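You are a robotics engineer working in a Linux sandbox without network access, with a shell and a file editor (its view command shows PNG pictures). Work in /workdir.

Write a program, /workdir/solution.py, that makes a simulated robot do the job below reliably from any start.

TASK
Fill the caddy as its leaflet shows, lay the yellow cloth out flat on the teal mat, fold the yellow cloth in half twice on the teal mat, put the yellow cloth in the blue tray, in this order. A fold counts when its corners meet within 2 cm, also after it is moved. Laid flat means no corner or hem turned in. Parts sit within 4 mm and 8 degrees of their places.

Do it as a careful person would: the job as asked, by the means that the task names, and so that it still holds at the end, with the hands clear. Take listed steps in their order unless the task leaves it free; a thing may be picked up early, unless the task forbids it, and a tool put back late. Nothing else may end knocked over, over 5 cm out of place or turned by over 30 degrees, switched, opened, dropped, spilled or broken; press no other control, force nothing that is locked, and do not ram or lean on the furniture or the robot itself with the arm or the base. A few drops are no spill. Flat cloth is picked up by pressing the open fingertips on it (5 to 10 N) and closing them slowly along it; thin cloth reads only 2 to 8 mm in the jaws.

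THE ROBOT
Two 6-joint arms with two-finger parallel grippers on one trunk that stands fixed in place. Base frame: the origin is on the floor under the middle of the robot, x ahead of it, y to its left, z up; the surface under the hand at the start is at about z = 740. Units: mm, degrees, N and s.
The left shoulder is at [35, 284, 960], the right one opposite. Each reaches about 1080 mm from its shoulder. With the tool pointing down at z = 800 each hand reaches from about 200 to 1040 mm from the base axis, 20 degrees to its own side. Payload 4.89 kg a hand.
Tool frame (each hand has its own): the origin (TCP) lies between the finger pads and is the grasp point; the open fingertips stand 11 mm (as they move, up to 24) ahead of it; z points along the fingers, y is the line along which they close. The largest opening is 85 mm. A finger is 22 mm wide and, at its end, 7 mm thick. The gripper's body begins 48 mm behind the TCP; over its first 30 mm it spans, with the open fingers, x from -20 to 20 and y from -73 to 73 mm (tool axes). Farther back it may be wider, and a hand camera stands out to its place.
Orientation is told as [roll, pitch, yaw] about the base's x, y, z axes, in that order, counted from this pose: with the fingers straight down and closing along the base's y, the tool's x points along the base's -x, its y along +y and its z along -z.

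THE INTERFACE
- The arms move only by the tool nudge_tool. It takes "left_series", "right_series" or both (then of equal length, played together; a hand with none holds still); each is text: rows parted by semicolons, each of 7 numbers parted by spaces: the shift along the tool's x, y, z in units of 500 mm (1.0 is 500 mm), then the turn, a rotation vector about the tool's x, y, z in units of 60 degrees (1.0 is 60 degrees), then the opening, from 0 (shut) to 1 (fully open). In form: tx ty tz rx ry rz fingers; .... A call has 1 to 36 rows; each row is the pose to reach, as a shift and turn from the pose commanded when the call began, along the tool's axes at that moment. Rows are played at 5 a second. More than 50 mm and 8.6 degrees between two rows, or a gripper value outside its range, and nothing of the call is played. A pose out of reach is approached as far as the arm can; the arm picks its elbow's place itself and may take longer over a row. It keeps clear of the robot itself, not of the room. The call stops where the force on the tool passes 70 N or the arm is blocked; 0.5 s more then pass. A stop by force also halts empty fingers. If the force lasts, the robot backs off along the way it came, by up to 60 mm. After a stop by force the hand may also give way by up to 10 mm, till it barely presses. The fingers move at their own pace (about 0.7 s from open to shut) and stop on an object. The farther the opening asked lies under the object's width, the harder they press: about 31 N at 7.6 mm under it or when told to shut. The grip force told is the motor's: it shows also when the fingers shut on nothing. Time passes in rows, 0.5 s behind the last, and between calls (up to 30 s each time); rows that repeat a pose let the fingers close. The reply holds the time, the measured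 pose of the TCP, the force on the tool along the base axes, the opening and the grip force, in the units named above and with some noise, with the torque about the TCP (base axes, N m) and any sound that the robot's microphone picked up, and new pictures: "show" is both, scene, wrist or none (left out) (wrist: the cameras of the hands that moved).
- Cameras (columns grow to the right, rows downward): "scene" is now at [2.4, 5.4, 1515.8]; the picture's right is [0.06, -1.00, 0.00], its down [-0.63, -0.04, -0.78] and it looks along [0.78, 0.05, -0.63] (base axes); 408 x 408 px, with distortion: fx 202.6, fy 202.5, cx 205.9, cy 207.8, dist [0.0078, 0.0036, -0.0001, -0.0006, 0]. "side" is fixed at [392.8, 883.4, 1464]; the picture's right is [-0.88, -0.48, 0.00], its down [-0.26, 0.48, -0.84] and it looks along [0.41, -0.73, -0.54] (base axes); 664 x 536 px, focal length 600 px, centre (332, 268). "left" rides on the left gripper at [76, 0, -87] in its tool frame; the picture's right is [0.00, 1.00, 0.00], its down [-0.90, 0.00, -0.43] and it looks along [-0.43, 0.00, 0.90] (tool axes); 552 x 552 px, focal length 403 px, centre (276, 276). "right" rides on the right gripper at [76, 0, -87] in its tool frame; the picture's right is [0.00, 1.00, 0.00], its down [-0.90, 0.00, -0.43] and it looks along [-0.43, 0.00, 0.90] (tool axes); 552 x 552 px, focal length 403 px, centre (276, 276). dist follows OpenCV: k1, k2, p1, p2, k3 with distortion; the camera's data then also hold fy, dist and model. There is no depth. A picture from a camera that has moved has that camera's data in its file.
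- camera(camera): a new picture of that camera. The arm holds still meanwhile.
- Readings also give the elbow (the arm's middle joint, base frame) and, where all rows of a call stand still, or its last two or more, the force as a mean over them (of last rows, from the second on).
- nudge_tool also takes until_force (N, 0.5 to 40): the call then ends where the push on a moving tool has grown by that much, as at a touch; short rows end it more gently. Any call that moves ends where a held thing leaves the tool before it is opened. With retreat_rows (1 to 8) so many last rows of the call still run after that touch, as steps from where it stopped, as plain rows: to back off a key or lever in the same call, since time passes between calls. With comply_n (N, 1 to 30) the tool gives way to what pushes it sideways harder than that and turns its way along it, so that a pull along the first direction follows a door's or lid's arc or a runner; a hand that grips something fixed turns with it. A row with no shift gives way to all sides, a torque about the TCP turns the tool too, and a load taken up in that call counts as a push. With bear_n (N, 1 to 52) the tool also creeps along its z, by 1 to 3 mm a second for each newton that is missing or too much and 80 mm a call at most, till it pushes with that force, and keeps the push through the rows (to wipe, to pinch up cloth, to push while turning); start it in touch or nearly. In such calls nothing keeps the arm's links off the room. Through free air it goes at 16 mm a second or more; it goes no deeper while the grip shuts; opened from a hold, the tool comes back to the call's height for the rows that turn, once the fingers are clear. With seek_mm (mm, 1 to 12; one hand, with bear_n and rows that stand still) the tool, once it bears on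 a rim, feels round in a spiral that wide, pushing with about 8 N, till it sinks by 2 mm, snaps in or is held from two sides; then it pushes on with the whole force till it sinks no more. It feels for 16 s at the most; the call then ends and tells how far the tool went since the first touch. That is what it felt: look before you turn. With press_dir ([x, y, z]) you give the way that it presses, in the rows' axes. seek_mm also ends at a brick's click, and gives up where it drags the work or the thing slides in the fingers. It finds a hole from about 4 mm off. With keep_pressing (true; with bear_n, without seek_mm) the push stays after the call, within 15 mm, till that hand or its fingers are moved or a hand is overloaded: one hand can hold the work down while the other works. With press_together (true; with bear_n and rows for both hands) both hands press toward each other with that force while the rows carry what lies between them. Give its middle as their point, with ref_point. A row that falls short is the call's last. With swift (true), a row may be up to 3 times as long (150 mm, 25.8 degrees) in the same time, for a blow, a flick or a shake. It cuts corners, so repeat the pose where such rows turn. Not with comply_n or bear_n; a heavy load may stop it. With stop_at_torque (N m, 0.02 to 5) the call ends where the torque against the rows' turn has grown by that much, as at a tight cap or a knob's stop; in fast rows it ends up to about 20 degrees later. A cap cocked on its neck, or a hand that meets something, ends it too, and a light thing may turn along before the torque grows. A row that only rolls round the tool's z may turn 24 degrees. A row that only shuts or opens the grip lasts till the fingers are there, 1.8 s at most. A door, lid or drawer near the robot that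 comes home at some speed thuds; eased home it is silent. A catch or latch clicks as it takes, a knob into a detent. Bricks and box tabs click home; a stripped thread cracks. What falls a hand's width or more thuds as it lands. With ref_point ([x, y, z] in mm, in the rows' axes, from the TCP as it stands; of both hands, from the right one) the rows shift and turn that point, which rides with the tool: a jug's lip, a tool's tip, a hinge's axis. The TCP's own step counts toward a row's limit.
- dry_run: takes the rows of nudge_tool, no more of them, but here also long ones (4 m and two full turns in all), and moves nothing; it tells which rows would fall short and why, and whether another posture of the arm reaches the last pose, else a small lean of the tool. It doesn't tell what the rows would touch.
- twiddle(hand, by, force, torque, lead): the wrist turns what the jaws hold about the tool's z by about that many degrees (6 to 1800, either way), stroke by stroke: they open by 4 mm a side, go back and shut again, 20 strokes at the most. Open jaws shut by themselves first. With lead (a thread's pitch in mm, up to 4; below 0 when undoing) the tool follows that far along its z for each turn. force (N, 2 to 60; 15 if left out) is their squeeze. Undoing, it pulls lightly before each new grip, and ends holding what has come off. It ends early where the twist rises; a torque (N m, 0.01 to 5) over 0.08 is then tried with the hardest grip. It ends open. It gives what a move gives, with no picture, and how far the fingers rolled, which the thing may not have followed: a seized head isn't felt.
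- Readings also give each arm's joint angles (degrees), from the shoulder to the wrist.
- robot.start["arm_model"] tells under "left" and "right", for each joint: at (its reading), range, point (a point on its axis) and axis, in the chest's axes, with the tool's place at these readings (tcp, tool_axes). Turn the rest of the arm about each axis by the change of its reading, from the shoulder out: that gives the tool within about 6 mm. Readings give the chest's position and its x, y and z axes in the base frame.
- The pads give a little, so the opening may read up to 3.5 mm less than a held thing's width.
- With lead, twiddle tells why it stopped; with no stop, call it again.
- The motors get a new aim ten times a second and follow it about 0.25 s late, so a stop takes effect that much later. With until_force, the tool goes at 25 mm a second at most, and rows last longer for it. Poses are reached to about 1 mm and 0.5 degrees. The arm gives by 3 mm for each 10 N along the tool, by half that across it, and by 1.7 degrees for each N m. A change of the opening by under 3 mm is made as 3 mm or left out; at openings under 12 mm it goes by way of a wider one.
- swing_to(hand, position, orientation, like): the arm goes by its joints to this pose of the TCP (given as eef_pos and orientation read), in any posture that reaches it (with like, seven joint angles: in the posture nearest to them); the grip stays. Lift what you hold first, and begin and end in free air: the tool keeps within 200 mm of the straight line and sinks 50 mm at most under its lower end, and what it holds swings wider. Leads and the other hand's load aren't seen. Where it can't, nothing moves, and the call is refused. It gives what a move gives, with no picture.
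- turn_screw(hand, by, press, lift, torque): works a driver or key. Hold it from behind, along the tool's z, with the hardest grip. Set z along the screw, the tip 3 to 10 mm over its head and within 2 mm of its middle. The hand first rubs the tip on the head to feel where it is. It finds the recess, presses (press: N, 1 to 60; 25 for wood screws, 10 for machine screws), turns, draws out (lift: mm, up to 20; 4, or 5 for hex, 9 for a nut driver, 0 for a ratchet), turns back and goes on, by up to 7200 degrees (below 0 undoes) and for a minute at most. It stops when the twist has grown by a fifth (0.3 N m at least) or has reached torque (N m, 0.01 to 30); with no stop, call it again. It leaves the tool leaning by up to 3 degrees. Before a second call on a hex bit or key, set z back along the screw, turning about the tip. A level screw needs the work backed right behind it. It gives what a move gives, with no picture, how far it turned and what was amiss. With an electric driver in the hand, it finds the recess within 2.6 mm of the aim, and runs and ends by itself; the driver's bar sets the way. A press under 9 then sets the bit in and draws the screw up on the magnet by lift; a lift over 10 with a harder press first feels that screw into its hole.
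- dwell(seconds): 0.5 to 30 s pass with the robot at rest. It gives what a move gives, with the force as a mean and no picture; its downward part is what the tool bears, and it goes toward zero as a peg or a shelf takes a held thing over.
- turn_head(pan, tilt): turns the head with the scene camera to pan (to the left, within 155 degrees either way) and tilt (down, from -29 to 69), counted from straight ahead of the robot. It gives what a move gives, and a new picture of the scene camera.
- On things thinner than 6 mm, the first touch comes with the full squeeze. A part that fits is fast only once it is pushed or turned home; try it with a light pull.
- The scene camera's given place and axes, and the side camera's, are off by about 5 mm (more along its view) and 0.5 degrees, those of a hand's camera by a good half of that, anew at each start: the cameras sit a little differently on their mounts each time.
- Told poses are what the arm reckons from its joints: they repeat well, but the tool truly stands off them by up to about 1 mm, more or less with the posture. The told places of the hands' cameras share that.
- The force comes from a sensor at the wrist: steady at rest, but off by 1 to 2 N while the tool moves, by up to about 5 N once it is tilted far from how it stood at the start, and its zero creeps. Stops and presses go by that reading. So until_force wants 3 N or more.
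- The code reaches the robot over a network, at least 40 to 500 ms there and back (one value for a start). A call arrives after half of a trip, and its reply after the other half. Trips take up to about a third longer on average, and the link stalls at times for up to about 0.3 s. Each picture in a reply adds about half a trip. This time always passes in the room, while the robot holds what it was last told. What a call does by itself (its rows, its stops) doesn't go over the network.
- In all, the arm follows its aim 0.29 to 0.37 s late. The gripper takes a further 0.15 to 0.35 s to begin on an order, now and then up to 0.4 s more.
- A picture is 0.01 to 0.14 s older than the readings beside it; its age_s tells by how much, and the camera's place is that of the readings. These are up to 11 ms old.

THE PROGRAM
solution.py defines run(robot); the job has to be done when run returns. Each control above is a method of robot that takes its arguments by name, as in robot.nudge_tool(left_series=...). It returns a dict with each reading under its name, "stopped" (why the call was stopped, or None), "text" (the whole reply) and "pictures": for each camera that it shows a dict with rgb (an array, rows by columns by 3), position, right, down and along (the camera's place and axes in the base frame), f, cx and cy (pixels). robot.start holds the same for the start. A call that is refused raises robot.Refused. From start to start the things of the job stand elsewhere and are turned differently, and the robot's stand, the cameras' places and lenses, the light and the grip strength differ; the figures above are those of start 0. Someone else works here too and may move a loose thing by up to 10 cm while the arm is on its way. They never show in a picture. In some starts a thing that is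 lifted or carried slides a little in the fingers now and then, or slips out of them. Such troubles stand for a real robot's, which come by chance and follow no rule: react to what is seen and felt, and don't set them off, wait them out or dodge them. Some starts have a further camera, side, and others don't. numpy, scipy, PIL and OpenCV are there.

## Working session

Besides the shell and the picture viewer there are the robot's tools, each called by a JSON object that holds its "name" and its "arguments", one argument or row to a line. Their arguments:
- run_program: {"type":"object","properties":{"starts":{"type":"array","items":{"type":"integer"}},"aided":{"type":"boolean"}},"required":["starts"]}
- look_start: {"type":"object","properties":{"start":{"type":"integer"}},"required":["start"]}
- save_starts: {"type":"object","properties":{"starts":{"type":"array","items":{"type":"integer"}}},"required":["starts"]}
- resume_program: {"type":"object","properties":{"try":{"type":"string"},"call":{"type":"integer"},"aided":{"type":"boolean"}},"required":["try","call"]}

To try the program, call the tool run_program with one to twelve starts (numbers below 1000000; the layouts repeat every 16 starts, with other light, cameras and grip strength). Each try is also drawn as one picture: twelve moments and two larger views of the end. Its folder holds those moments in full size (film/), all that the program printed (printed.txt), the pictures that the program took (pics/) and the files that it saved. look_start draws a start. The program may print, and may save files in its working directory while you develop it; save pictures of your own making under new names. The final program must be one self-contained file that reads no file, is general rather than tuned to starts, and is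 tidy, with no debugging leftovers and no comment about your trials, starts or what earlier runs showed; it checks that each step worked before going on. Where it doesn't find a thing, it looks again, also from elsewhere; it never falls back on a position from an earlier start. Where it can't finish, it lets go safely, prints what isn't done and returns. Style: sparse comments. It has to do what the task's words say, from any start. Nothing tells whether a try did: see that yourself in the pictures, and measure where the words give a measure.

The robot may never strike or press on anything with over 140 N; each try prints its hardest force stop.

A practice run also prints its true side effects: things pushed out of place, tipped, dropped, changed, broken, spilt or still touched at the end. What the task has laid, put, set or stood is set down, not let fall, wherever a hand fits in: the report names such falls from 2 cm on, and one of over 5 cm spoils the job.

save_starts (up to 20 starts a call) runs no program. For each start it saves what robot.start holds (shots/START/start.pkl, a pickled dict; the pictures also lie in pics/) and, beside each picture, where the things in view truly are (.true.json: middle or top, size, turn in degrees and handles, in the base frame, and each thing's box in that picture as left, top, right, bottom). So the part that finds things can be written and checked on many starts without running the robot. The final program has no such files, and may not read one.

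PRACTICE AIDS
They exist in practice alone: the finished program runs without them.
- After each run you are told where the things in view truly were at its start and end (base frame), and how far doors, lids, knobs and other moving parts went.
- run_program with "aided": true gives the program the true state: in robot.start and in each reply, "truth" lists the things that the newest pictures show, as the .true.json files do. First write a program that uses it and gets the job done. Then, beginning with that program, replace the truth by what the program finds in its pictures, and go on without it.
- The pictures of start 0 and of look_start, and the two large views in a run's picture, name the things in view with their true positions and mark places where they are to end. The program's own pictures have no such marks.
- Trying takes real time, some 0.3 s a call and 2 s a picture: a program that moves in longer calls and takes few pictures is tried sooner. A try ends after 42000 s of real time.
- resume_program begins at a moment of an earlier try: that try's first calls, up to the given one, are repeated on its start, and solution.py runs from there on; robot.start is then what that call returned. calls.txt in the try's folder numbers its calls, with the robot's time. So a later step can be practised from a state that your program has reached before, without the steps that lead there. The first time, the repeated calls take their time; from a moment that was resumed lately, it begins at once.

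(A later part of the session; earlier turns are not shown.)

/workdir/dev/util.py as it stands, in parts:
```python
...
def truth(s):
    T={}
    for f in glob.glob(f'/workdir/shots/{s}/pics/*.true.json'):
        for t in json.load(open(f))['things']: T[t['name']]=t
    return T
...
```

```bash
cd /workdir && for s in 2 13; do echo == $s; sed -n '/FILLED/,$p' runs/039_start$s/log.txt | grep -v 'swept\|press\|@@under\|@@scooped' | cut -c1-250; done
```

```text
== 2
[122 254s 252r] FILLED | 
[127 267s 261r] @find 2 0.2 | T 80,-355,5 145,-442,8 96,-351,42 135,-206,0 o=0.22 d=109,109,156,159,41,236
[129 272s 265r] @hover [135.3 -206.9] [142.4 -249.6] [142 -249] [17] 6.24 | T 80,-355,5 145,-442,8 96,-351,42 135,-206,0 o=0.22 d=109,109,156,159,41,236
[135 291s 352r] @@pinched [142 -249] 100.66 8 2.8 | T 80,-352,9 143,-444,8 107,-328,38 142,-231,14 o=0.23 d=112,125,106,136,46,213
[144 314s 457r] @trailed 0.61 41.20 False | T -45,-56,5 -208,-166,14 -79,-42,2 53,-140,85 o=0.38 d=197,179,184,151,37,272
[151 326s 488r] @tip 43.00 | T -47,-58,3 -205,-165,17 -79,-43,2 64,-123,2 o=0.44 d=191,176,163,128,35,273
[155 338s 516r] @@slid [-70 0] 0.0 None [([-215 , -154 , 4.4], [5 , 0.3, 19.5])] | T -105,-70,2 -251,-176,20 -120,-31,2 3,-139,2 o=0.45 d=181,196,164,128,42,257
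[159 344s 524r] @tip -26.89 | T -106,-70,2 -271,-174,8 -121,-30,2 1,-140,2 o=0.46 d=195,208,164,128,43,274
[168 359s 553r] @@clamped [1.7] | T -106,-70,2 -268,-179,10 -121,-30,2 0,-140,2 o=0.46 d=195,209,164,127,43,271
[177 378s 631r] @trailed 0.8 -23.88 False | T -155,119,2 75,102,116 -110,256,0 -258,16,-26 o=0.63 d=257,267,283,148,144,372
[180 381s 644r] @tip 24.22 | T -101,128,2 122,103,118 -52,264,0 -219,26,0 o=0.63 d=253,264,291,156,145,369
[185 394s 708r] @@slid [-51.2 0 ] 0.0 None [([-215.1, 28.2, 5 ], [4.3, -0.9, 16.8])] | T -133,126,2 75,102,120 -79,257,0 -265,31,-12 o=0.63 d=240,249,293,163,142,372
[189 401s 737r] @tip -23.58 | T -135,126,2 75,102,120 -83,257,0 -262,29,-14 o=0.62 d=242,251,290,161,141,370
[195 411s 782r] @@clamped [1.7] | T -135,125,2 75,102,120 -83,258,0 -264,29,8 o=0.62 d=242,252,292,161,143,365
[200 423s 831r] stretch 298.77 408.42 None [-0.7 -3.3 -1.2] [-0.3 0.7 0.2] | 
[207 436s 887r] @trailed 0.52 101.25 False | T -90,-46,2 -20,66,8 -142,-39,2 5,-223,61 o=0.45 d=132,160,243,209,52,295
[212 450s 931r] @@slid [-64.1 0 ] 0.0 None [([-147.1, -40 , 6 ], [13.5, 0.5, 22.2])] | T -93,-42,2 -9,95,8 -196,-45,2 -57,-223,63 o=0.56 d=160,233,234,194,103,326
[216 456s 963r] @tip 42.25 | T -93,-41,2 -7,99,8 -201,-47,0 -57,-223,63 o=0.57 d=164,242,236,195,108,330
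[221 470s 1025r] @@slid [-69.3 0 ] 0.0 None [([-215.6, -46.3, 4.7], [4.4, -0.7, 20.1])] | T -100,-36,2 -17,113,8 -271,-37,-1 -127,-223,65 o=0.69 d=170,294,244,199,171,358
[225 476s 1056r] @tip -31.73 | T -100,-36,2 -20,113,7 -270,-37,-12 -126,-223,64 o=0.69 d=169,291,247,199,171,357
[234 491s 1114r] @@clamped [1.7] | T -100,-36,2 -41,117,8 -269,-37,11 -126,-223,64 o=0.68 d=164,274,241,199,169,355
[239 502s 1172r] stretch 182.43 277.42 stopped in row 19 (right hand): the force on the tool changed by as much as was asked; the commanded pose now lies on the row's line, as far along as the tool got [-0.5 -2.9 -1.2] [-1 -0.5 -0.2] | 
[246 517s 1251r] @trailed 1.04 35.23 True | T -207,-144,0 -193,150,1 77,126,40 88,-162,2 o=0.97 d=294,274,291,295,394,420
[253 535s 1274r] @hem [-50.4 -37.1] [[-191, 151], [-205, -141]] | T -207,-144,0 -193,150,1 103,134,2 88,-162,2 o=0.99 d=294,296,296,295,416,420
[257 546s 1302r] @@slid [-66.7 1.9] 2.60 None [([-221.9, 109.6, -1.2], [0.8, 0 , 4.3]), ([-223.3, -99.2, -0.6], [0.6, 0.1, 1.3])] | T -265,-144,-8 -264,148,-7 32,149,3 29,-149,2 o=0.98 d=292,296,298,294,417,418
[262 553s 1315r] @hem [22.5 22.8] [[-263, 154], [-264, -144]] | T -258,-144,-19 -259,149,-17 32,149,3 29,-149,2 o=0.98 d=293,292,298,288,412,416
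[273 568s 1364r] @@clamped [1.7, 1.7] | T -265,-144,8 -264,147,8 32,149,3 29,-149,2 o=0.98 d=291,296,298,294,417,417
[279 575s 1415r] stretch 257.73 257.72 None [1.4 -0.9 -2.3] [-0.3 -0.3 -0.4] | 
[288 593s 1483r] @see 1.02 True [297.9 296 ] [289 292 297 295] [(88, 1, (1.0)), (89, 1, (1.0)), (92, 1, (1.0)), (94, 1, (1.0))] | T -167,-147,2 -163,144,2 134,142,3 129,-156,2 o=0.99 d=291,297,298,296,417,419
[288 593s 1483r] @FLAT | T -167,-147,2 -163,144,2 134,142,3 129,-156,2 o=0.99 d=291,297,298,296,417,419
[292 604s 1514r] @@slid [-101.5 0.2] 0.28 None [([-222.6, 102 , -1 ], [0.8, -1.2, 2.1]), ([-222.2, -103.1, -0.8], [1.8, 1.5, 2.2])] | T -265,-147,-9 -264,144,-4 34,144,3 29,-154,2 o=1.0 d=291,298,298,294,417,419
[297 611s 1529r] @hem [23.9 24.1] [[-265, 148], [-265, -148]] | T -259,-147,-19 -260,145,-14 34,144,3 29,-154,2 o=1.0 d=292,294,298,289,413,417
[308 626s 1578r] @@clamped [1.7, 1.7] | T -264,-147,8 -262,144,8 34,144,3 29,-154,2 o=1.0 d=291,296,298,293,416,417
[316 638s 1659r] @lower left ([-20.4, -5.8], [-188.4, 142.4], (1.0)) | T -46,-146,148 -46,145,147 -189,143,2 -181,-152,5 o=0.54 d=291,204,295,197,354,355
[317 638s 1661r] @lower right ([-14.3, -2.9], [-182.3, -151.5], (1.0)) | T -46,-146,148 -46,145,147 -189,143,2 -181,-152,5 o=0.54 d=291,204,295,197,354,355
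[319 642s 1690r] @@near | T -154,-150,60 -159,141,62 -189,143,2 -181,-152,5 o=0.52 d=291,67,295,61,301,299
[323 645s 1717r] @@placed | T -185,-151,22 -189,139,22 -190,143,2 -184,-153,5 o=0.52 d=290,20,296,17,295,293
[330 653s 1735r] @see 0.51 True [298 148.2] [292 144 298 145] [(89, 3, (1.0)), (90, 2, (1.0)), (90, 1, (1.0)), (91, 2, (1.0))] | T -187,-152,2 -192,141,2 -190,143,2 -185,-153,2 o=0.52 d=293,3,296,2,295,294
[330 653s 1735r] @FOLD1 | T -187,-152,2 -192,141,2 -190,143,2 -185,-153,2 o=0.52 d=293,3,296,2,295,294
[335 669s 1791r] @@slid [6 -4.7] -91.28 None [([-211.9, 0.7, -3.9], [1.9, -1.5, 4.2]), ([-1.1, 0.1, -3.5], [-0.2, 1.2, 4.5])] | T -262,74,-8 30,78,2 31,77,2 -265,71,-9 o=0.49 d=292,1,296,4,293,295
[340 676s 1805r] @hem [25 24.9] [[-266, 81], [-265, -77]] | T -259,74,-14 30,78,2 31,77,2 -261,72,-16 o=0.5 d=289,1,293,3,290,292
[351 692s 1853r] @@clamped [2.0, 2.0] | T -262,75,10 29,78,2 30,77,2 -263,72,10 o=0.5 d=291,1,293,3,292,292
[359 704s 1933r] @lower left ([-6.4, -4.3], [-182.4, 74.4], (1.0)) | T -54,73,151 -178,75,4 -181,76,8 -54,70,155 o=0.26 d=192,5,194,5,191,195
[360 704s 1935r] @lower right ([-4.6, 7.5], [-180.6, -71.6], (1.0)) | T -54,73,151 -178,75,4 -181,76,8 -54,70,155 o=0.26 d=192,5,194,5,191,195
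[362 709s 1961r] @@near | T -151,76,65 -178,75,4 -181,76,8 -153,73,66 o=0.25 d=67,5,64,4,64,67
[366 712s 1980r] @@placed | T -182,74,27 -178,75,5 -181,76,8 -184,72,28 o=0.25 d=22,4,21,3,19,24
[373 720s 1997r] @see 0.25 True [150.6 151.5] [139 147 147 147] [(80, 3, (1.0)), (83, 6, (0.7)), (87, 4, (0.9)), (89, 2, (1.0))] | T -186,75,4 -179,75,2 -181,76,4 -192,72,3 o=0.26 d=7,3,12,7,5,13
[373 720s 1997r] @FOLD2 | T -186,75,4 -179,75,2 -181,76,4 -192,72,3 o=0.26 d=7,3,12,7,5,13
[380 745s 2080r] @@slid [0 0] 180 None [([-112.9, 1.5, -5.9], [0.2, -0.2, 5.6])] | T -41,-74,4 -49,-75,2 -46,-75,4 -36,-72,3 o=0.26 d=8,4,10,5,5,13
[384 750s 2088r] @hem [-58.7] [[-178, 80], [-181, -67]] | T -42,-74,4 -49,-75,2 -46,-76,4 -36,-72,3 o=0.26 d=7,4,11,6,4,13
[388 761s 2120r] @@slid [-84.1 0.8] 1.08 None [([-221.8, 6 , -7.9], [1.9, -0.6, 3.7])] | T -123,-71,4 -129,-72,2 -127,-72,4 -118,-69,3 o=0.26 d=6,3,10,5,4,11
[392 768s 2136r] @hem [31.5] [[-272, 75], [-270, -72]] | T -123,-71,4 -129,-72,2 -127,-73,4 -118,-69,3 o=0.26 d=6,3,10,5,4,11
[398 778s 2167r] @@clamped [3.1] | T -130,-73,4 -134,-73,2 -131,-74,3 -125,-70,3 o=0.25 d=4,3,7,6,2,10
[404 786s 2230r] @tray [0.1 -0.6 0 -0.2 0 0 ] (1.0, 0.43) | T -2,-386,78 -34,-378,77 -25,-377,72 -16,-375,69 o=0.07 d=33,10,10,20,25,20
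[412 806s 2295r] @find 2 0.24 | T -30,-409,7 -52,-403,4 -40,-408,7 -39,-388,3 o=0.25 d=23,13,20,23,10,20
[412 806s 2295r] @TRAY [146 146.6] | T -30,-409,7 -52,-403,4 -40,-408,7 -39,-388,3 o=0.25 d=23,13,20,23,10,20
[413 810s 2298r] DONE | 
== 13
[120 243s 245r] FILLED | 
[125 254s 254r] @find 2 0.2 | T 98,-332,1 177,-418,5 148,-416,1 152,-209,1 o=0.2 d=117,29,207,134,98,211
[127 258s 257r] @hover [148.4 -212.1] [145.2 -255.3] [147 -256] [20] 10.42 | T 98,-332,1 177,-418,5 148,-416,1 152,-209,1 o=0.2 d=117,29,207,134,98,211
[133 273s 312r] @@pinched [147 -256] 106.19 8 2.3 | T 97,-331,1 167,-418,6 134,-404,7 149,-226,19 o=0.19 d=112,36,179,119,82,193
[142 298s 440r] @trailed 0.55 120.36 False | T -108,-128,3 -126,13,9 -23,-224,1 46,-143,86 o=0.34 d=142,259,136,176,128,245
[147 311s 516r] @@slid [-73.7 0 ] 0.0 None [([-142.6, -2.8, 6.3], [3 , 0 , 18.2])] | T -168,-129,3 -188,13,20 -23,-224,1 -28,-144,94 o=0.31 d=144,289,123,168,173,236
[151 318s 550r] @tip 53.14 | T -168,-129,3 -191,13,8 -23,-224,1 -28,-144,94 o=0.31 d=144,291,123,168,173,242
[156 330s 609r] @@slid [-40.1 0 ] 0.0 None [([-176.7, -2.1, 6.3], [2.9, -0.1, 13.3])] | T -199,-129,2 -216,15,21 -50,-224,1 -68,-144,96 o=0.3 d=146,292,125,162,177,230
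[160 337s 646r] @tip 18.24 | T -199,-129,2 -224,13,3 -50,-224,1 -68,-144,96 o=0.31 d=144,294,125,162,177,240
[165 349s 718r] @@slid [-45.2 0 ] 0.0 None [([-214.6, -1.1, 4.2], [2.9, 0.3, 13.8])] | T -233,-129,1 -259,14,14 -86,-223,1 -114,-144,98 o=0.3 d=146,294,128,154,174,230
[169 356s 754r] @tip -21.76 | T -236,-128,1 -263,13,2 -89,-223,1 -113,-144,97 o=0.3 d=144,293,127,157,175,237
[178 370s 830r] @@clamped [1.6] | T -236,-128,1 -260,13,8 -89,-224,1 -113,-144,97 o=0.3 d=143,292,127,157,176,233
[183 381s 900r] stretch 202.96 321.68 stopped in row 23 (right hand): the force on the tool changed by as much as was asked; the commanded pose now lies on the row's line, as far along as the tool got [1.1 -3.1 -0.1] [0.8 1.2 0.1] | 
[190 395s 977r] @trailed 0.5 114.24 False | T -116,25,3 5,133,28 -128,-112,3 -26,-223,10 o=0.44 d=164,280,151,264,138,358
[195 408s 1043r] @@slid [-70.6 0 ] 0.0 None [([-145.6, -112.5, 6.9], [3.2, 0.5, 16.7])] | T -182,21,3 -64,133,30 -192,-120,3 -57,-223,19 o=0.46 d=165,285,171,275,141,356
[199 414s 1074r] @tip 49.13 | T -184,21,3 -64,133,30 -194,-120,3 -60,-223,20 o=0.46 d=166,286,170,274,141,356
[204 427s 1129r] @@slid [-76.1 0 ] 0.0 None [([-216.6, -117.8, 4.9], [2.8, -0.7, 15.4])] | T -254,15,-1 -141,134,32 -261,-127,-2 -111,-223,19 o=0.47 d=167,289,179,278,142,358
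[208 434s 1156r] @tip -22.77 | T -255,15,-2 -140,133,32 -262,-127,-5 -111,-223,19 o=0.47 d=168,290,181,279,142,357
[214 444s 1187r] @@clamped [1.6] | T -255,15,-2 -140,134,32 -261,-126,10 -112,-223,19 o=0.47 d=169,288,178,278,142,358
[219 453s 1223r] stretch 238.95 280.48 stopped in row 9 (right hand): the force on the tool changed by as much as was asked; the commanded pose now lies on the row's line, as far along as the tool got [1 -2.7 0.1] [1.3 1.2 0 ] | 
[226 468s 1306r] @trailed 1.03 33.00 True | T -205,114,1 91,117,3 76,-175,31 -206,-179,3 o=0.98 d=296,294,283,293,404,419
[233 486s 1342r] @hem [-35.4 -34.3] [[-205, 114], [-205, -179]] | T -205,114,1 91,117,3 89,-179,8 -206,-179,3 o=0.98 d=296,296,295,293,415,419
[237 497s 1371r] @@slid [-57.9 0.2] 0.21 None [([-222 , 72.3, -1.6], [0.2, 0.4, 2.2]), ([-222.6, -137.2, -0.8], [0.4, 1 , 2.7])] | T -260,113,-6 35,116,3 33,-179,8 -263,-179,-1 o=0.98 d=295,295,296,292,414,419
[242 503s 1384r] @hem [21.9 23.7] [[-263, 115], [-265, -181]] | T -258,113,-11 34,116,3 33,-179,8 -261,-179,-9 o=0.98 d=292,295,294,292,413,417
[253 517s 1427r] @@clamped [1.6, 1.6] | T -260,112,8 34,116,3 33,-179,8 -259,-178,7 o=0.98 d=294,295,292,290,413,415
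[259 525s 1469r] stretch 256.60 256.60 None [0.3 -0.8 0.6] [-0.2 -0.4 -0.1] | 
[268 542s 1550r] @see 1.01 True [297.3 297.6] [288 296 298 295] [(79, 2, (1.0)), (83, 3, (1.0)), (92, 1, (1.0)), (92, 1, (1.0))] | T -161,132,3 135,137,3 136,-159,7 -160,-159,4 o=0.99 d=296,296,296,291,416,418
[268 542s 1550r] @FLAT | T -161,132,3 135,137,3 136,-159,7 -160,-159,4 o=0.99 d=296,296,296,291,416,418
[272 553s 1583r] @@slid [-103.8 -0.1] -0.15 None [([-221.8, 88 , -1.7], [1.3, 0 , 2.9]), ([-222.8, -114.4, -1 ], [0.9, 0.2, 3.2])] | T -261,131,-5 35,130,3 29,-166,7 -266,-142,1 o=1.0 d=296,296,296,273,415,406
[277 559s 1594r] @hem [23 23.4] [[-264, 134], [-266, -158]] | T -260,132,-9 34,130,3 29,-166,7 -263,-154,-13 o=1.0 d=294,296,293,286,415,411
[288 574s 1634r] @@clamped [1.6, 1.6] | T -259,132,9 34,130,3 29,-166,7 -264,-157,10 o=1.0 d=293,296,293,289,414,414
[296 586s 1698r] @lower left ([-14.2, 1.7], [-182.2, 133 ], (1.0)) | T -46,129,147 -182,131,4 -187,-161,3 -46,-161,150 o=0.54 d=197,292,204,290,353,354
[297 586s 1700r] @lower right ([-18.4, -1.4], [-186.4, -162.5], (1.0)) | T -46,129,147 -182,131,4 -187,-161,3 -46,-161,150 o=0.54 d=197,292,204,290,353,354
[299 590s 1728r] @@near | T -151,129,62 -181,131,4 -187,-162,3 -158,-160,64 o=0.51 d=65,293,68,289,299,298
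[303 593s 1747r] @@placed | T -183,129,22 -183,131,4 -189,-162,3 -189,-160,24 o=0.51 d=18,293,21,289,292,292
[310 600s 1762r] @see 0.51 True [298.2 150.5] [289 147 300 147] [(87, 2, (1.0)), (89, 3, (1.0)), (89, 3, (1.0)), (90, 1, (1.0))] | T -185,130,3 -183,131,3 -189,-162,3 -192,-161,5 o=0.52 d=2,293,4,291,292,292
[310 600s 1762r] @FOLD1 | T -185,130,3 -183,131,3 -189,-162,3 -192,-161,5 o=0.52 d=2,293,4,291,292,292
[315 616s 1804r] @@slid [4.4 -4.6] -88.57 None [([-211.9, -14.3, -4.4], [-0.1, -0.7, 5.7]), ([-1.4, -14.3, -4.5], [-0.7, 0.8, 4.2])] | T 31,64,3 32,62,3 -263,54,-8 -264,58,1 o=0.5 d=2,295,10,295,294,296
[320 623s 1817r] @hem [26.3 23.3] [[-266, 65], [-264, -95]] | T 31,63,3 32,61,3 -259,55,-14 -262,59,-7 o=0.49 d=2,292,9,293,291,294
[331 638s 1860r] @@clamped [2.0, 2.0] | T 31,63,3 32,61,3 -260,55,10 -261,58,12 o=0.49 d=2,292,4,292,291,293
[339 650s 1932r] @lower left ([-9.9, -2.8], [-185.9, 62.1], (0.96)) | T -176,64,3 -187,58,3 -55,56,154 -54,59,153 o=0.27 d=13,201,3,193,194,200
[340 650s 1935r] @lower right ([-8.2, 9.8], [-184.2, -84.9], (0.88)) | T -176,64,3 -187,58,3 -55,56,154 -54,59,153 o=0.27 d=13,201,3,193,194,200
[342 654s 1959r] @@near | T -177,64,3 -187,59,3 -155,60,67 -154,63,67 o=0.27 d=11,72,3,68,68,72
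[346 657s 1974r] @@placed | T -177,64,3 -188,59,3 -185,59,28 -184,62,28 o=0.25 d=12,25,3,26,27,25
[353 666s 1989r] @see 0.25 True [150 151.9] [144 146 153 152] [(79, 3, (1.0)), (80, 4, (0.9)), (86, 5, (0.8)), (85, 1, (1.0))] | T -177,64,3 -187,59,3 -191,60,3 -186,63,7 o=0.25 d=11,4,7,10,15,6
[353 666s 1989r] @FOLD2 | T -177,64,3 -187,59,3 -191,60,3 -186,63,7 o=0.25 d=11,4,7,10,15,6
[360 691s 2059r] @@slid [0 0] 180 None [([-114.9, -10.5, -6 ], [0.7, 0.3, 5.9])] | T -53,-86,3 -43,-80,3 -39,-82,3 -44,-83,7 o=0.26 d=12,4,6,10,15,5
[364 695s 2066r] @hem [-55.3] [[-183, 69], [-186, -80]] | T -53,-86,3 -43,-80,3 -39,-82,3 -44,-84,7 o=0.26 d=12,4,7,10,15,6
[368 706s 2088r] @@slid [-78.8 1 ] 1.37 None [([-222.4, -5.6, -7.9], [0.8, -0.2, 3.5])] | T -129,-82,3 -119,-76,3 -115,-77,3 -121,-79,8 o=0.27 d=12,4,8,10,15,6
[372 712s 2098r] @hem [29.9] [[-271, 63], [-271, -83]] | T -129,-82,3 -119,-76,3 -116,-77,3 -122,-79,8 o=0.27 d=12,3,8,9,14,7
[378 722s 2120r] @@clamped [3.1] | T -131,-81,3 -122,-75,3 -119,-76,3 -126,-78,8 o=0.26 d=11,3,9,8,13,7
[384 730s 2197r] @tray [0 -0.7 0 -0.1 0 0 ] (1.0, 0.41) | T -24,-395,83 -18,-390,75 -16,-392,75 -2,-398,82 o=0.07 d=11,3,17,22,12,19
[392 749s 2263r] @find 2 0.25 | T -44,-406,5 -21,-398,5 -20,-405,5 -24,-403,9 o=0.26 d=24,7,6,21,24,7
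[392 749s 2263r] @TRAY [147.8 150.2] | T -44,-406,5 -21,-398,5 -20,-405,5 -24,-403,9 o=0.26 d=24,7,6,21,24,7
[393 754s 2266r] DONE | 
```

```bash
cd /workdir && for s in 5 7 11; do echo == $s; sed -n '/FILLED/,$p' runs/039_start$s/log.txt | grep 'pinched\|trailed\|stretch\|SETB\|@see\|@lower\|@TRAY\|@tray\|@hem' | sed 's/stopped in row.*got/STOP/' | cut -c1-230; done
```

```text
== 5
[132 283s 328r] @@pinched [207 -229] 106.75 24 1.6 | T 94,-285,0 118,-408,0 154,-398,0 219,-175,1 o=0.31 d=125,37,232,167,128,254
[142 311s 447r] @trailed 0.58 36.25 False | T -52,-58,20 -205,-116,0 -102,-51,24 30,-137,47 o=0.36 d=165,124,159,117,51,241
[165 358s 611r] stretch 229.92 332.74 STOP [0.1 -1.7 0.6] [0.5 -0.3 -0.7] | 
[172 372s 666r] @trailed 0.39 112.13 False | T 79,-46,2 6,133,26 -131,-39,2 -6,-94,9 o=0.37 d=195,221,137,98,210,228
[201 435s 862r] stretch 183.59 273.91 STOP [-0.2 -0.3 0.6] [0.3 -0.8 -1 ] | 
[208 450s 925r] @trailed 0.94 46.0 True | T -183,90,2 113,81,2 76,-167,32 -194,-176,2 o=0.89 d=296,253,272,266,366,400
[215 469s 972r] @hem [-58.3 -46 ] [[-182, 104], [-195, -177]] | T -183,90,2 113,81,2 102,-177,4 -194,-176,2 o=0.92 d=296,258,296,266,391,400
[224 487s 1017r] @hem [22 25] [[-262, 108], [-266, -179]] | T -256,91,-15 34,94,2 33,-167,5 -260,-175,-12 o=0.91 d=291,261,294,266,388,399
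[241 512s 1107r] stretch 244.10 254.00 None [0.8 -1.9 0.5] [1.2 1.9 0.1] | 
[250 530s 1164r] @see 0.97 True [281 298] [279 296 273 299] [(88, 2, (1.0)), (85, 3, (1.0)), (89, 1, (1.0)), (92, 2, (1.0))] | T -166,110,2 131,113,2 134,-148,5 -162,-155,2 o=0.94 d=297,261,296,265,396,397
[259 548s 1195r] @hem [23.3 25 ] [[-264, 129], [-266, -159]] | T -257,111,-14 35,108,2 34,-152,4 -259,-154,-14 o=0.94 d=292,260,294,265,393,394
[276 572s 1290r] stretch 246.45 253.10 None [0.7 -1.4 0.7] [1.1 1.4 0.3] | 
[285 590s 1369r] @see 0.97 True [281 299] [278 296 273 300] [(87, 2, (1.0)), (87, 3, (1.0)), (89, 1, (1.0)), (93, 3, (1.0))] | T -165,111,2 132,112,2 134,-149,5 -162,-153,2 o=0.93 d=297,261,296,264,396,396
[294 608s 1414r] @hem [24 23] [[-265, 129], [-264, -157]] | T -258,111,-14 35,110,2 36,-150,4 -259,-154,-10 o=0.93 d=293,260,295,265,394,395
[311 633s 1510r] stretch 247.14 253.08 None [1.1 -1.7 1 ] [1 2.6 -0.1] | 
[320 651s 1593r] @see 0.97 True [282 300] [280 297 272 302] [(88, 1, (1.0)), (87, 3, (1.0)), (87, 1, (1.0)), (90, 3, (1.0))] | T -164,110,2 134,111,2 136,-150,4 -161,-155,2 o=0.94 d=298,261,297,265,397,397
[329 669s 1634r] @hem [23.7 23.8] [[-265, 128], [-265, -158]] | T -258,110,-14 34,108,2 34,-152,4 -260,-155,-12 o=0.95 d=292,260,294,265,393,395
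[346 693s 1721r] stretch 248.50 251.81 None [0 -1.9 1 ] [1 2.5 0.2] | 
[355 711s 1791r] @see 0.97 True [282.7 300.1] [280 296 273 302] [(89, 2, (1.0)), (85, 4, (0.9)), (86, 2, (1.0)), (92, 2, (1.0))] | T -164,111,2 133,110,2 135,-150,4 -162,-155,2 o=0.94 d=297,260,297,266,397,397
[364 729s 1829r] @hem [23.3 24 ] [[-264, 129], [-265, -158]] | T -258,111,-13 34,108,2 34,-152,4 -260,-155,-12 o=0.95 d=292,260,294,266,393,395
[383 758s 1945r] @lower left ([-24.9, -9.7], [-192.9, 118.8], (1.0)) | T -46,111,145 -192,105,5 -190,-151,2 -47,-153,145 o=0.52 d=202,256,202,264,331,327
[384 758s 1948r] @lower right ([-21.3, 7.3], [-189.3, -151.1], (1.0)) | T -46,111,145 -192,105,5 -190,-151,2 -47,-153,145 o=0.52 d=202,256,202,264,331,327
[397 775s 2006r] @see 0.49 True [288.3 150.3] [278 146 289 143] [(91, 1, (1.0)), (88, 6, (0.8)), (85, 3, (1.0)), (93, 3, (1.0))] | T -194,110,4 -192,105,3 -190,-151,2 -191,-154,3 o=0.49 d=5,256,3,264,261,259
[407 798s 2064r] @hem [24 23.2] [[-264, 63], [-264, -96]] | T 6,60,3 2,59,3 -254,55,-12 -260,58,-7 o=0.48 d=4,256,8,266,260,262
[426 828s 2194r] @lower left ([1.9, 0.6], [-174.1, 64.9], (1.0)) | T -177,63,2 -173,55,3 -56,57,142 -55,59,145 o=0.26 d=9,182,4,188,185,185
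[427 828s 2196r] @lower right ([-7.6, 22.1], [-183.6, -72.1], (0.79)) | T -177,63,2 -173,55,3 -56,57,142 -55,59,145 o=0.26 d=9,182,4,188,185,185
[440 846s 2272r] @see 0.24 True [150.9 144.6] [143 141 150 134] [(92, 3, (1.0)), (84, 4, (0.9)), (106, 2, (0.5)), (103, 4, (0.2)), (106, 3, (0.6))] | T -177,64,2 -173,56,3 -167,68,18 -165,69,18 o=0.25 d=9,20,2,21,19,21
[451 876s 2383r] @hem [-55.7] [[-178, 73], [-186, -73]] | T -40,-85,4 -30,-76,2 -45,-89,5 -48,-89,6 o=0.27 d=14,20,3,9,6,23
[459 894s 2430r] @hem [26.6] [[-264, 72], [-265, -76]] | T -116,-78,4 -106,-68,2 -121,-82,4 -125,-82,5 o=0.27 d=14,21,4,10,6,24
[471 914s 2499r] @tray [0.7 -0.1 0 -0.2 0 0 ] (1.0, 0.43) | T 3,-409,75 -6,-398,66 4,-404,68 25,-403,77 o=0.07 d=17,12,23,23,9,33
[479 934s 2545r] @TRAY [150 153.6] | T -30,-412,6 -33,-398,3 -12,-406,6 -19,-407,8 o=0.27 d=15,23,7,12,19,17
== 7
[133 281s 343r] @@pinched [185 -279] 84.33 16 2.4 | T 82,-349,11 133,-446,8 84,-338,2 220,-249,14 o=0.21 d=110,119,163,170,14,215
[143 307s 463r] @trailed 0.6 43.68 False | T -76,-105,5 -202,-135,8 -47,-1,4 46,-124,71 o=0.4 d=130,205,168,140,108,256
[176 370s 600r] @trailed 0.85 -33.74 False | T -124,233,2 77,102,112 -138,96,5 -269,-14,-19 o=0.67 d=264,240,173,287,138,388
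[199 414s 735r] stretch 301.29 409.41 None [-0.7 -2.1 -0.2] [1.3 3.2 -1.5] | 
[206 427s 777r] @trailed 0.67 63.64 False | T -181,-64,4 58,106,4 -69,-113,5 6,-241,59 o=0.61 d=293,253,158,263,122,355
[207 429s 783r] @@SETBACK the cloth has slipped from the fingers | T -181,-64,4 58,106,4 -69,-112,5 -38,-242,61 o=0.63 d=293,252,145,235,122,365
[226 474s 861r] @@pinched [39 64] 86.18 24 1.5 | T -179,-48,4 59,80,13 -66,-95,5 -15,-275,18 o=0.65 d=270,215,188,280,122,363
[235 498s 975r] @trailed 0.58 17.32 False | T -93,-179,4 62,-144,67 -100,-10,4 -228,-83,10 o=0.41 d=171,219,147,166,169,302
[258 542s 1230r] stretch 252.95 359.14 STOP [-0.7 -2.9 -0.3] [0.4 3.5 -1 ] | 
[265 556s 1315r] @trailed 0.44 99.12 False | T -125,-48,5 -6,-112,19 -146,-19,5 5,158,60 o=0.36 d=136,169,239,250,36,273
[294 616s 1623r] stretch 176.38 271.67 STOP [-0.6 -1.9 0 ] [0.6 2.6 -1.2] | 
[301 631s 1702r] @trailed 0.87 63.00 False | T -123,150,4 -177,-129,30 75,-167,31 71,102,8 o=0.81 d=285,255,270,200,375,340
[333 692s 2059r] stretch 203.66 250.95 STOP [-1 -1.4 -0.2] [1.1 3.5 -0.9] | 
[340 706s 2132r] @trailed 0.92 52.0 True | T -190,121,4 76,86,41 94,-156,4 -176,-175,6 o=0.88 d=271,245,271,296,397,364
[347 725s 2163r] @hem [-52.5 -66 ] [[-190, 121], [-171, -174]] | T -190,121,4 105,108,4 94,-156,4 -176,-175,6 o=0.89 d=295,264,271,296,397,399
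[356 742s 2203r] @hem [23.1 24.8] [[-265, 120], [-268, -174]] | T -261,118,-12 30,113,4 25,-167,20 -264,-172,-7 o=0.93 d=291,281,290,290,405,410
[373 764s 2279r] stretch 254.12 254.22 None [-0.1 0.3 0.4] [0.3 0.9 -0.7] | 
[382 781s 2335r] @see 1.01 True [294.2 300.3] [290 301 286 293] [(81, 5, (0.8)), (101, 1, (0.9)), (89, 2, (1.0)), (88, 1, (1.0))] | T -165,131,4 130,127,4 129,-159,15 -164,-161,6 o=0.98 d=295,286,293,292,413,412
[391 799s 2372r] @hem [23.1 24.5] [[-265, 133], [-267, -162]] | T -261,131,-10 32,125,4 29,-160,15 -263,-161,-7 o=0.97 d=293,285,293,292,412,411
[410 825s 2459r] @lower left ([-10.5, -10.3], [-178.5, 122.3], (1.0)) | T -46,129,149 -178,123,6 -177,-159,4 -45,-162,149 o=0.53 d=195,282,196,291,348,345
[411 825s 2461r] @lower right ([-9.8, 3.3], [-177.8, -159.4], (1.0)) | T -46,129,149 -178,123,6 -177,-159,4 -45,-162,149 o=0.53 d=195,282,196,291,348,345
[424 839s 2506r] @see 0.51 True [298 150.6] [291 143 299 147] [(86, 2, (1.0)), (93, 1, (1.0)), (91, 2, (1.0)), (89, 3, (1.0))] | T -182,128,4 -179,124,4 -181,-161,4 -182,-166,6 o=0.5 d=5,285,5,294,289,290
[434 862s 2557r] @hem [24 23.7] [[-265, 65], [-265, -93]] | T 30,62,4 27,59,4 -256,58,-11 -263,61,-8 o=0.49 d=4,283,8,293,286,290
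[453 889s 2660r] @lower left ([6.1, -3.1], [-169.9, 61.2], (0.42)) | T -173,60,4 -182,50,4 -55,57,150 -54,59,153 o=0.27 d=13,194,4,191,188,197
[454 889s 2662r] @lower right ([-6 , 7.9], [-182 , -86.5], (0.86)) | T -173,60,4 -182,50,4 -55,57,150 -54,59,153 o=0.27 d=13,194,4,191,188,197
[467 905s 2727r] @see 0.25 True [147.9 154.6] [145 145 144 150] [(90, 1, (1.0)), (83, 3, (1.0)), (103, 4, (0.8)), (86, 3, (1.0))] | T -171,61,4 -181,51,4 -179,57,4 -174,62,6 o=0.27 d=14,6,7,4,9,13
[478 935s 2817r] @hem [-61.5] [[-171, 64], [-179, -83]] | T -40,-91,4 -30,-81,4 -32,-87,4 -37,-91,6 o=0.27 d=14,6,7,4,9,12
[486 952s 2866r] @hem [29.4] [[-269, 60], [-270, -84]] | T -124,-83,4 -115,-73,4 -117,-79,4 -122,-84,6 o=0.27 d=13,6,7,3,8,13
[498 971s 2945r] @tray [0.7 -0.3 0 -0.3 0 0 ] (1.0, 0.45) | T -27,-397,75 -17,-384,69 -4,-389,66 7,-401,75 o=0.07 d=17,14,19,34,26,30
[506 990s 2999r] @TRAY [148.7 150.5] | T -26,-407,6 -16,-394,6 -14,-399,6 -19,-402,10 o=0.27 d=16,5,7,9,14,9
== 11
[180 386s 451r] @@pinched [192 -242] 108.68 16 3.6 | T 107,-338,3 178,-442,5 208,-369,31 205,-215,17 o=0.23 d=126,83,155,158,109,229
[189 408s 588r] @trailed 0.31 88.00 False | T -112,-94,14 -153,8,3 -19,-212,1 50,-108,80 o=0.35 d=110,258,148,175,151,246
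[222 474s 740r] @trailed 0.77 -24.98 False | T -141,95,3 71,138,106 -157,139,3 -260,15,-20 o=0.58 d=240,250,163,145,47,375
[245 518s 882r] stretch 298.17 409.83 None [-0.2 -3.2 -0.2] [-0.1 2 -0.9] | 
[252 532s 938r] @trailed 0.48 94.26 False | T -30,-104,4 26,127,3 -149,-11,3 6,-210,76 o=0.44 d=238,223,263,133,151,345
[284 593s 1198r] stretch 202.56 279.39 STOP [0.7 -3.5 0.2] [-1 2.7 -1.4] | 
[291 608s 1268r] @trailed 1.03 37.00 True | T -205,-131,1 -190,166,3 73,141,34 91,-147,3 o=0.97 d=297,266,290,296,390,421
[298 627s 1299r] @hem [-51 -37.8] [[-189, 166], [-204, -129]] | T -205,-131,1 -190,166,3 105,146,4 90,-147,3 o=0.99 d=297,296,293,295,416,420
[307 644s 1336r] @hem [23 24.2] [[-263, 169], [-264, -132]] | T -259,-130,-15 -259,166,-12 34,160,4 31,-135,3 o=0.98 d=296,293,295,291,413,418
[324 667s 1427r] stretch 261.32 261.46 None [0.7 -1.1 0.5] [-0.4 -0.5 -1.6] | 
[333 685s 1491r] @see 1.02 True [295.8 296.5] [293 294 295 295] [(84, 2, (1.0)), (90, 1, (1.0)), (90, 1, (1.0)), (91, 1, (1.0))] | T -165,-133,3 -163,163,3 134,160,4 131,-136,3 o=0.99 d=296,297,296,296,419,419
[342 702s 1537r] @hem [24.2 23.7] [[-264, 166], [-263, -135]] | T -258,-133,-14 -260,163,-16 32,164,4 33,-132,3 o=1.0 d=296,293,296,291,415,416
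[361 731s 1651r] @lower left ([-11.6, -2.7], [-179.6, 162.5], (1.0)) | T -46,-133,147 -45,160,150 -181,162,3 -180,-132,3 o=0.53 d=293,200,294,197,355,354
[362 731s 1653r] @lower right ([-10.9, 3.4], [-178.9, -131.8], (1.0)) | T -46,-133,147 -45,160,150 -181,162,3 -180,-132,3 o=0.53 d=293,200,294,197,355,354
[375 746s 1714r] @see 0.51 True [297.3 147.9] [293 143 297 146] [(92, 2, (1.0)), (91, 1, (1.0)), (89, 2, (1.0)), (90, 1, (1.0))] | T -182,-133,4 -185,163,4 -184,162,3 -181,-133,3 o=0.51 d=296,2,295,1,295,296
[385 769s 1775r] @hem [24.9 25 ] [[-265, 94], [-265, -65]] | T 33,-61,4 -261,-60,-10 -260,-59,-11 33,-60,3 o=0.52 d=294,2,293,1,293,294
[404 796s 1904r] @lower left ([-3.7, -2.8], [-179.7, 91.5], (1.0)) | T -181,-58,3 -54,-58,152 -54,-58,152 -186,-52,5 o=0.27 d=196,0,198,8,196,198
[405 796s 1907r] @lower right ([-10.2, 7.6], [-186.2, -56.7], (0.76)) | T -181,-58,3 -54,-58,152 -54,-58,152 -186,-52,5 o=0.27 d=196,0,198,8,196,198
[418 813s 1976r] @see 0.25 True [152.3 149.6] [138 147 153 149] [(90, 3, (1.0)), (83, 5, (0.8)), (88, 3, (1.0)), (91, 1, (1.0))] | T -183,-58,3 -193,-56,5 -193,-56,4 -188,-52,3 o=0.26 d=10,1,6,8,10,7
[429 843s 2074r] @hem [-58.4] [[-179, 99], [-184, -54]] | T -44,88,3 -34,86,5 -34,86,4 -39,83,3 o=0.26 d=10,1,6,7,10,6
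[437 860s 2109r] @hem [30] [[-268, 94], [-272, -57]] | T -126,92,3 -118,91,5 -117,91,4 -122,87,3 o=0.27 d=8,1,6,6,9,6
[449 880s 2217r] @tray [0 -0.7 0 -0.1 0 0 ] (1.0, 0.41) | T -25,-276,83 -6,-275,78 -10,-279,75 -12,-278,79 o=0.07 d=20,6,5,14,17,7
[457 899s 2286r] @TRAY [151 148] | T -40,-258,5 -20,-262,7 -20,-261,6 -23,-271,5 o=0.26 d=20,1,10,21,20,10
```

```bash
cd /workdir && for s in 0 1 3 4 14; do echo == $s; grep '^\[' runs/039_start$s/log.txt | tail -4 | cut -c1-200; tail -3 runs/039_start$s/truth.jsonl | python3 -c "
import sys,json
for l in sys.stdin:
    r=json.loads(l); print(r['n'],r['name'],r['opts'],r['stopped'],[(r[h+'_eef_pos'],r[h+'_orientation'],r[h+'_finger_gap']) for h in ('left','right')], r['say'][:3])
" | cut -c1-400; done
```

```text
== 0
[279 593s 1731r] @tip -25.73 | T -116,-131,3 89,-151,119 -120,-53,3 -265,-100,-11 o=0.64 d=236,258,153,153,78,381
[281 596s 1748r] @@under [[-243.5, -100.8]] | T -116,-131,3 89,-151,119 -120,-53,3 -265,-100,-11 o=0.64 d=236,258,153,153,78,381
[283 598s 1754r] @@scooped | T -116,-131,3 89,-151,119 -120,-53,3 -265,-100,-11 o=0.64 d=236,258,153,153,78,381
[284 598s 1755r] Traceback (most recent call last):
== 1
[203 404s 656r] @tip -23.37 | T -112,53,3 97,100,110 -117,24,3 -263,19,-2 o=0.55 d=239,251,146,155,29,386
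[205 407s 664r] @@under [[-243.5, 22.5]] | T -112,53,3 97,100,110 -117,24,3 -263,19,-2 o=0.55 d=239,251,146,155,29,386
[207 408s 668r] @@scooped | T -112,53,3 97,100,110 -117,24,3 -263,19,-2 o=0.55 d=239,251,146,155,29,386
[208 408s 669r] Traceback (most recent call last):
== 3
[197 410s 673r] @tip -17.55 | T -118,105,5 93,92,114 -5,-150,5 -257,9,-3 o=0.81 d=238,283,298,170,279,378
[199 413s 683r] @@under [[-243.5, 12.1]] | T -118,105,5 93,92,114 -5,-150,5 -257,9,-3 o=0.81 d=238,283,298,170,279,378
[201 414s 687r] @@scooped | T -118,105,5 93,92,114 -5,-150,5 -257,9,-3 o=0.81 d=238,283,298,170,279,378
[202 414s 687r] Traceback (most recent call last):
== 4
[162 356s 497r] @tip -20.32 | T -166,-110,3 -261,-110,-3 -150,-72,4 -7,-156,80 o=0.3 d=95,118,182,182,41,271
[164 359s 507r] @@under [[-243.5, -107.8]] | T -166,-110,3 -261,-110,-3 -150,-72,4 -7,-156,80 o=0.3 d=95,118,182,182,41,271
[166 360s 510r] @@scooped | T -166,-110,3 -261,-110,-3 -150,-72,4 -7,-156,80 o=0.3 d=95,118,182,182,41,271
[167 360s 511r] Traceback (most recent call last):
== 14
[184 368s 659r] @tip -30.0 | T -144,132,3 -22,129,106 -230,83,27 -274,0,16 o=0.4 d=160,227,95,186,102,297
[186 371s 673r] @@under [[-243.5, -9.9]] | T -144,132,3 -22,129,106 -230,83,27 -274,0,16 o=0.4 d=160,227,95,186,102,297
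[188 372s 678r] @@scooped | T -144,132,3 -22,129,106 -230,83,27 -274,0,16 o=0.4 d=160,227,95,186,102,297
[189 372s 679r] Traceback (most recent call last):Traceback (most recent call last):
  File "<string>", line 4, in <module>
    r=json.loads(l); print(r['n'],r['name'],r['opts'],r['stopped'],[(r[h+'_eef_pos'],r[h+'_orientation'],r[h+'_finger_gap']) for h in ('left','right')], r['say'][:3])
                                                                     ~^^^^^^^^^^^^^^
KeyError: 'left_eef_pos'
Traceback (most recent call last):
  File "<string>", line 4, in <module>
    r=json.loads(l); print(r['n'],r['name'],r['opts'],r['stopped'],[(r[h+'_eef_pos'],r[h+'_orientation'],r[h+'_finger_gap']) for h in ('left','right')], r['say'][:3])
                                                                     ~^^^^^^^^^^^^^^
KeyError: 'left_eef_pos'
Traceback (most recent call last):
  File "<string>", line 4, in <module>
    r=json.loads(l); print(r['n'],r['name'],r['opts'],r['stopped'],[(r[h+'_eef_pos'],r[h+'_orientation'],r[h+'_finger_gap']) for h in ('left','right')], r['say'][:3])
                                                                     ~^^^^^^^^^^^^^^
KeyError: 'left_eef_pos'
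Traceback (most recent call last):
  File "<string>", line 4, in <module>
    r=json.loads(l); print(r['n'],r['name'],r['opts'],r['stopped'],[(r[h+'_eef_pos'],r[h+'_orientation'],r[h+'_finger_gap']) for h in ('left','right')], r['say'][:3])
                                                                     ~^^^^^^^^^^^^^^
KeyError: 'left_eef_pos'
Traceback (most recent call last):
  File "<string>", line 4, in <module>
    r=json.loads(l); print(r['n'],r['name'],r['opts'],r['stopped'],[(r[h+'_eef_pos'],r[h+'_orientation'],r[h+'_finger_gap']) for h in ('left','right')], r['say'][:3])
                                                                     ~^^^^^^^^^^^^^^
KeyError: 'left_eef_pos'
```

```bash
cd /workdir && for s in 0 1 4 14 2; do echo == $s; python3 - <<EOF
import json
R=[json.loads(l) for l in open('runs/039_start$s/truth.jsonl')]
R=[r for r in R if r['name']=='nudge_tool']
if $s==2: R=[r for r in R if 186<r['n']<196]
for r in R[-4:]:
    print(r['n'],r['opts'],r['stopped'],[(r[h+'_eef_pos'],r[h+'_orientation'],r[h+'_finger_gap']) for h in ('left','right')], r['say'][:3])
EOF
done | cut -c1-420; tail -2 runs/039_start1/calls.txt | cut -c1-900
```

```text
== 0
278 {} None [([509.1, -97.5, 986.2], [23.0, -1.6, -82.7], 85.3), ([910.9, -146.5, 861.6], [3.2, -11.9, 89.9], 1.7)] ['left hand out of reach, approached as far as the arm can: row 18 (row 18: the arm would meet the other arm; short by 5.0 mm and 3.0 degrees)']
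280 {} None [([510.0, -97.2, 977.1], [25.1, -1.7, -83.2], 66.3), ([910.9, -146.5, 861.6], [3.2, -11.9, 90.0], 1.7)] ['left hand out of reach, approached as far as the arm can: row 1 (row 1: the arm would meet the other arm; short by 15.0 mm and 4.0 degrees)']
281 {'until_force': 8} None [([510.0, -97.2, 977.2], [25.1, -1.7, -83.2], 66.3), ([910.9, -146.5, 861.7], [3.2, -11.9, 89.9], 1.7)] ['left hand out of reach, approached as far as the arm can: row 1 (row 1: the arm would meet the other arm; short by 8.0 mm and 1.0 degrees)']
283 {} None [([510.0, -97.2, 977.2], [25.1, -1.7, -83.2], 66.3), ([910.9, -146.5, 861.6], [3.2, -11.9, 89.9], 1.7)] ['left hand out of reach, approached as far as the arm can: row 1 (row 1: the arm would meet the other arm; short by 7.0 mm and 1.0 degrees)']
== 1
202 {} None [([918.6, 198.7, 860.8], [-3.2, -11.4, -89.5], 1.6), ([511.2, 118.4, 981.7], [-22.4, -2.6, 80.1], 85.1)] ['right hand out of reach, approached as far as the arm can: row 18 (row 18: the arm would meet the other arm; short by 11.0 mm and 5.0 degrees)']
204 {} None [([918.6, 198.8, 860.9], [-3.2, -11.4, -89.5], 1.6), ([511.2, 118.4, 981.7], [-22.4, -2.6, 80.1], 66.4)] ['right hand out of reach, approached as far as the arm can: row 1 (row 1: the arm would meet the other arm; short by 23.0 mm and 6.0 degrees)']
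205 {'until_force': 8} None [([918.6, 198.8, 860.9], [-3.2, -11.4, -89.5], 1.6), ([511.2, 118.4, 981.7], [-22.4, -2.6, 80.1], 66.4)] ['right hand out of reach, approached as far as the arm can: row 1 (row 1: the arm would meet the other arm; short by 8.0 mm and 1.0 degrees)']
207 {} None [([918.6, 198.8, 860.9], [-3.2, -11.4, -89.5], 1.6), ([511.2, 118.4, 981.7], [-22.4, -2.6, 80.1], 66.4)] ['right hand out of reach, approached as far as the arm can: row 1 (row 1: the arm would meet the other arm; short by 7.0 mm and 1.0 degrees)']
== 4
161 {} None [([542.2, -114.5, 924.1], [13.8, -9.6, -49.6], 85.2), ([846.9, -143.0, 860.1], [15.5, -9.5, 87.4], 1.5)] ['left hand out of reach, approached as far as the arm can: row 11 (row 11: the arm would meet the other arm; short by 5.0 mm and 2.0 degrees)']
163 {} None [([542.6, -114.6, 923.6], [13.8, -9.6, -49.6], 66.5), ([846.9, -143.1, 860.1], [15.5, -9.6, 87.4], 1.5)] ['left hand out of reach, approached as far as the arm can: row 1 (row 1: the arm would meet the other arm; short by 8.0 mm and 4.0 degrees)']
164 {'until_force': 8} None [([542.6, -114.6, 923.6], [13.8, -9.6, -49.6], 66.5), ([846.9, -143.1, 860.1], [15.5, -9.6, 87.4], 1.5)] ['left hand out of reach, approached as far as the arm can: row 1 (row 1: the arm would meet the other arm; short by 8.0 mm and 2.0 degrees)']
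166 {} None [([542.6, -114.6, 923.6], [13.8, -9.6, -49.6], 66.5), ([846.9, -143.1, 860.1], [15.5, -9.6, 87.4], 1.5)] ['left hand out of reach, approached as far as the arm can: row 1 (row 1: the arm would meet the other arm; short by 7.0 mm and 2.0 degrees)']
== 14
183 {} None [([827.6, 283.9, 859.4], [-15.1, -9.7, -87.2], 1.5), ([551.4, 178.0, 904.7], [-11.4, -12.4, 40.3], 85.1)] ['right hand out of reach, approached as far as the arm can: row 9 (row 9: the arm would meet the other arm; short by 5.0 mm and 2.0 degrees)']
185 {} None [([827.7, 283.9, 859.3], [-15.1, -9.7, -87.2], 1.5), ([551.6, 178.0, 904.8], [-11.1, -12.0, 40.2], 65.9)] ['right hand out of reach, approached as far as the arm can: row 1 (row 1: the arm would meet the other arm; short by 5.0 mm and 4.0 degrees)']
186 {'until_force': 8} None [([827.7, 283.9, 859.4], [-15.1, -9.7, -87.2], 1.5), ([551.6, 178.0, 904.8], [-11.1, -12.0, 40.2], 65.9)] ['right hand out of reach, approached as far as the arm can: row 1 (row 1: the arm would meet the other arm; short by 8.0 mm and 3.0 degrees)']
188 {} None [([827.7, 283.9, 859.3], [-15.1, -9.7, -87.2], 1.5), ([551.6, 178.0, 904.8], [-11.1, -12.0, 40.2], 65.9)] ['right hand out of reach, approached as far as the arm can: row 1 (row 1: the arm would meet the other arm; short by 7.0 mm and 3.0 degrees)']
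== 2
190 {} None [([895.3, 116.1, 864.4], [-6.0, -11.9, -89.0], 1.7), ([530.7, 33.5, 738.1], [-61.7, -0.2, 90.0], 66.4)] []
191 {'until_force': 8} None [([895.4, 116.1, 864.4], [-6.0, -11.9, -89.0], 1.7), ([577.2, 33.7, 737.9], [-62.0, 0.2, 90.3], 66.4)] []
193 {} None [([895.3, 116.1, 864.4], [-6.0, -11.9, -89.0], 1.7), ([568.8, 33.4, 780.2], [-62.0, 0.2, 90.3], 66.4)] []
195 {} None [([895.4, 116.1, 864.4], [-6.0, -11.9, -89.0], 1.7), ([547.6, 34.0, 754.4], [-61.9, -0.3, 90.3], 1.7)] []
207 407.8 s nudge_tool
208 407.8 s camera
```

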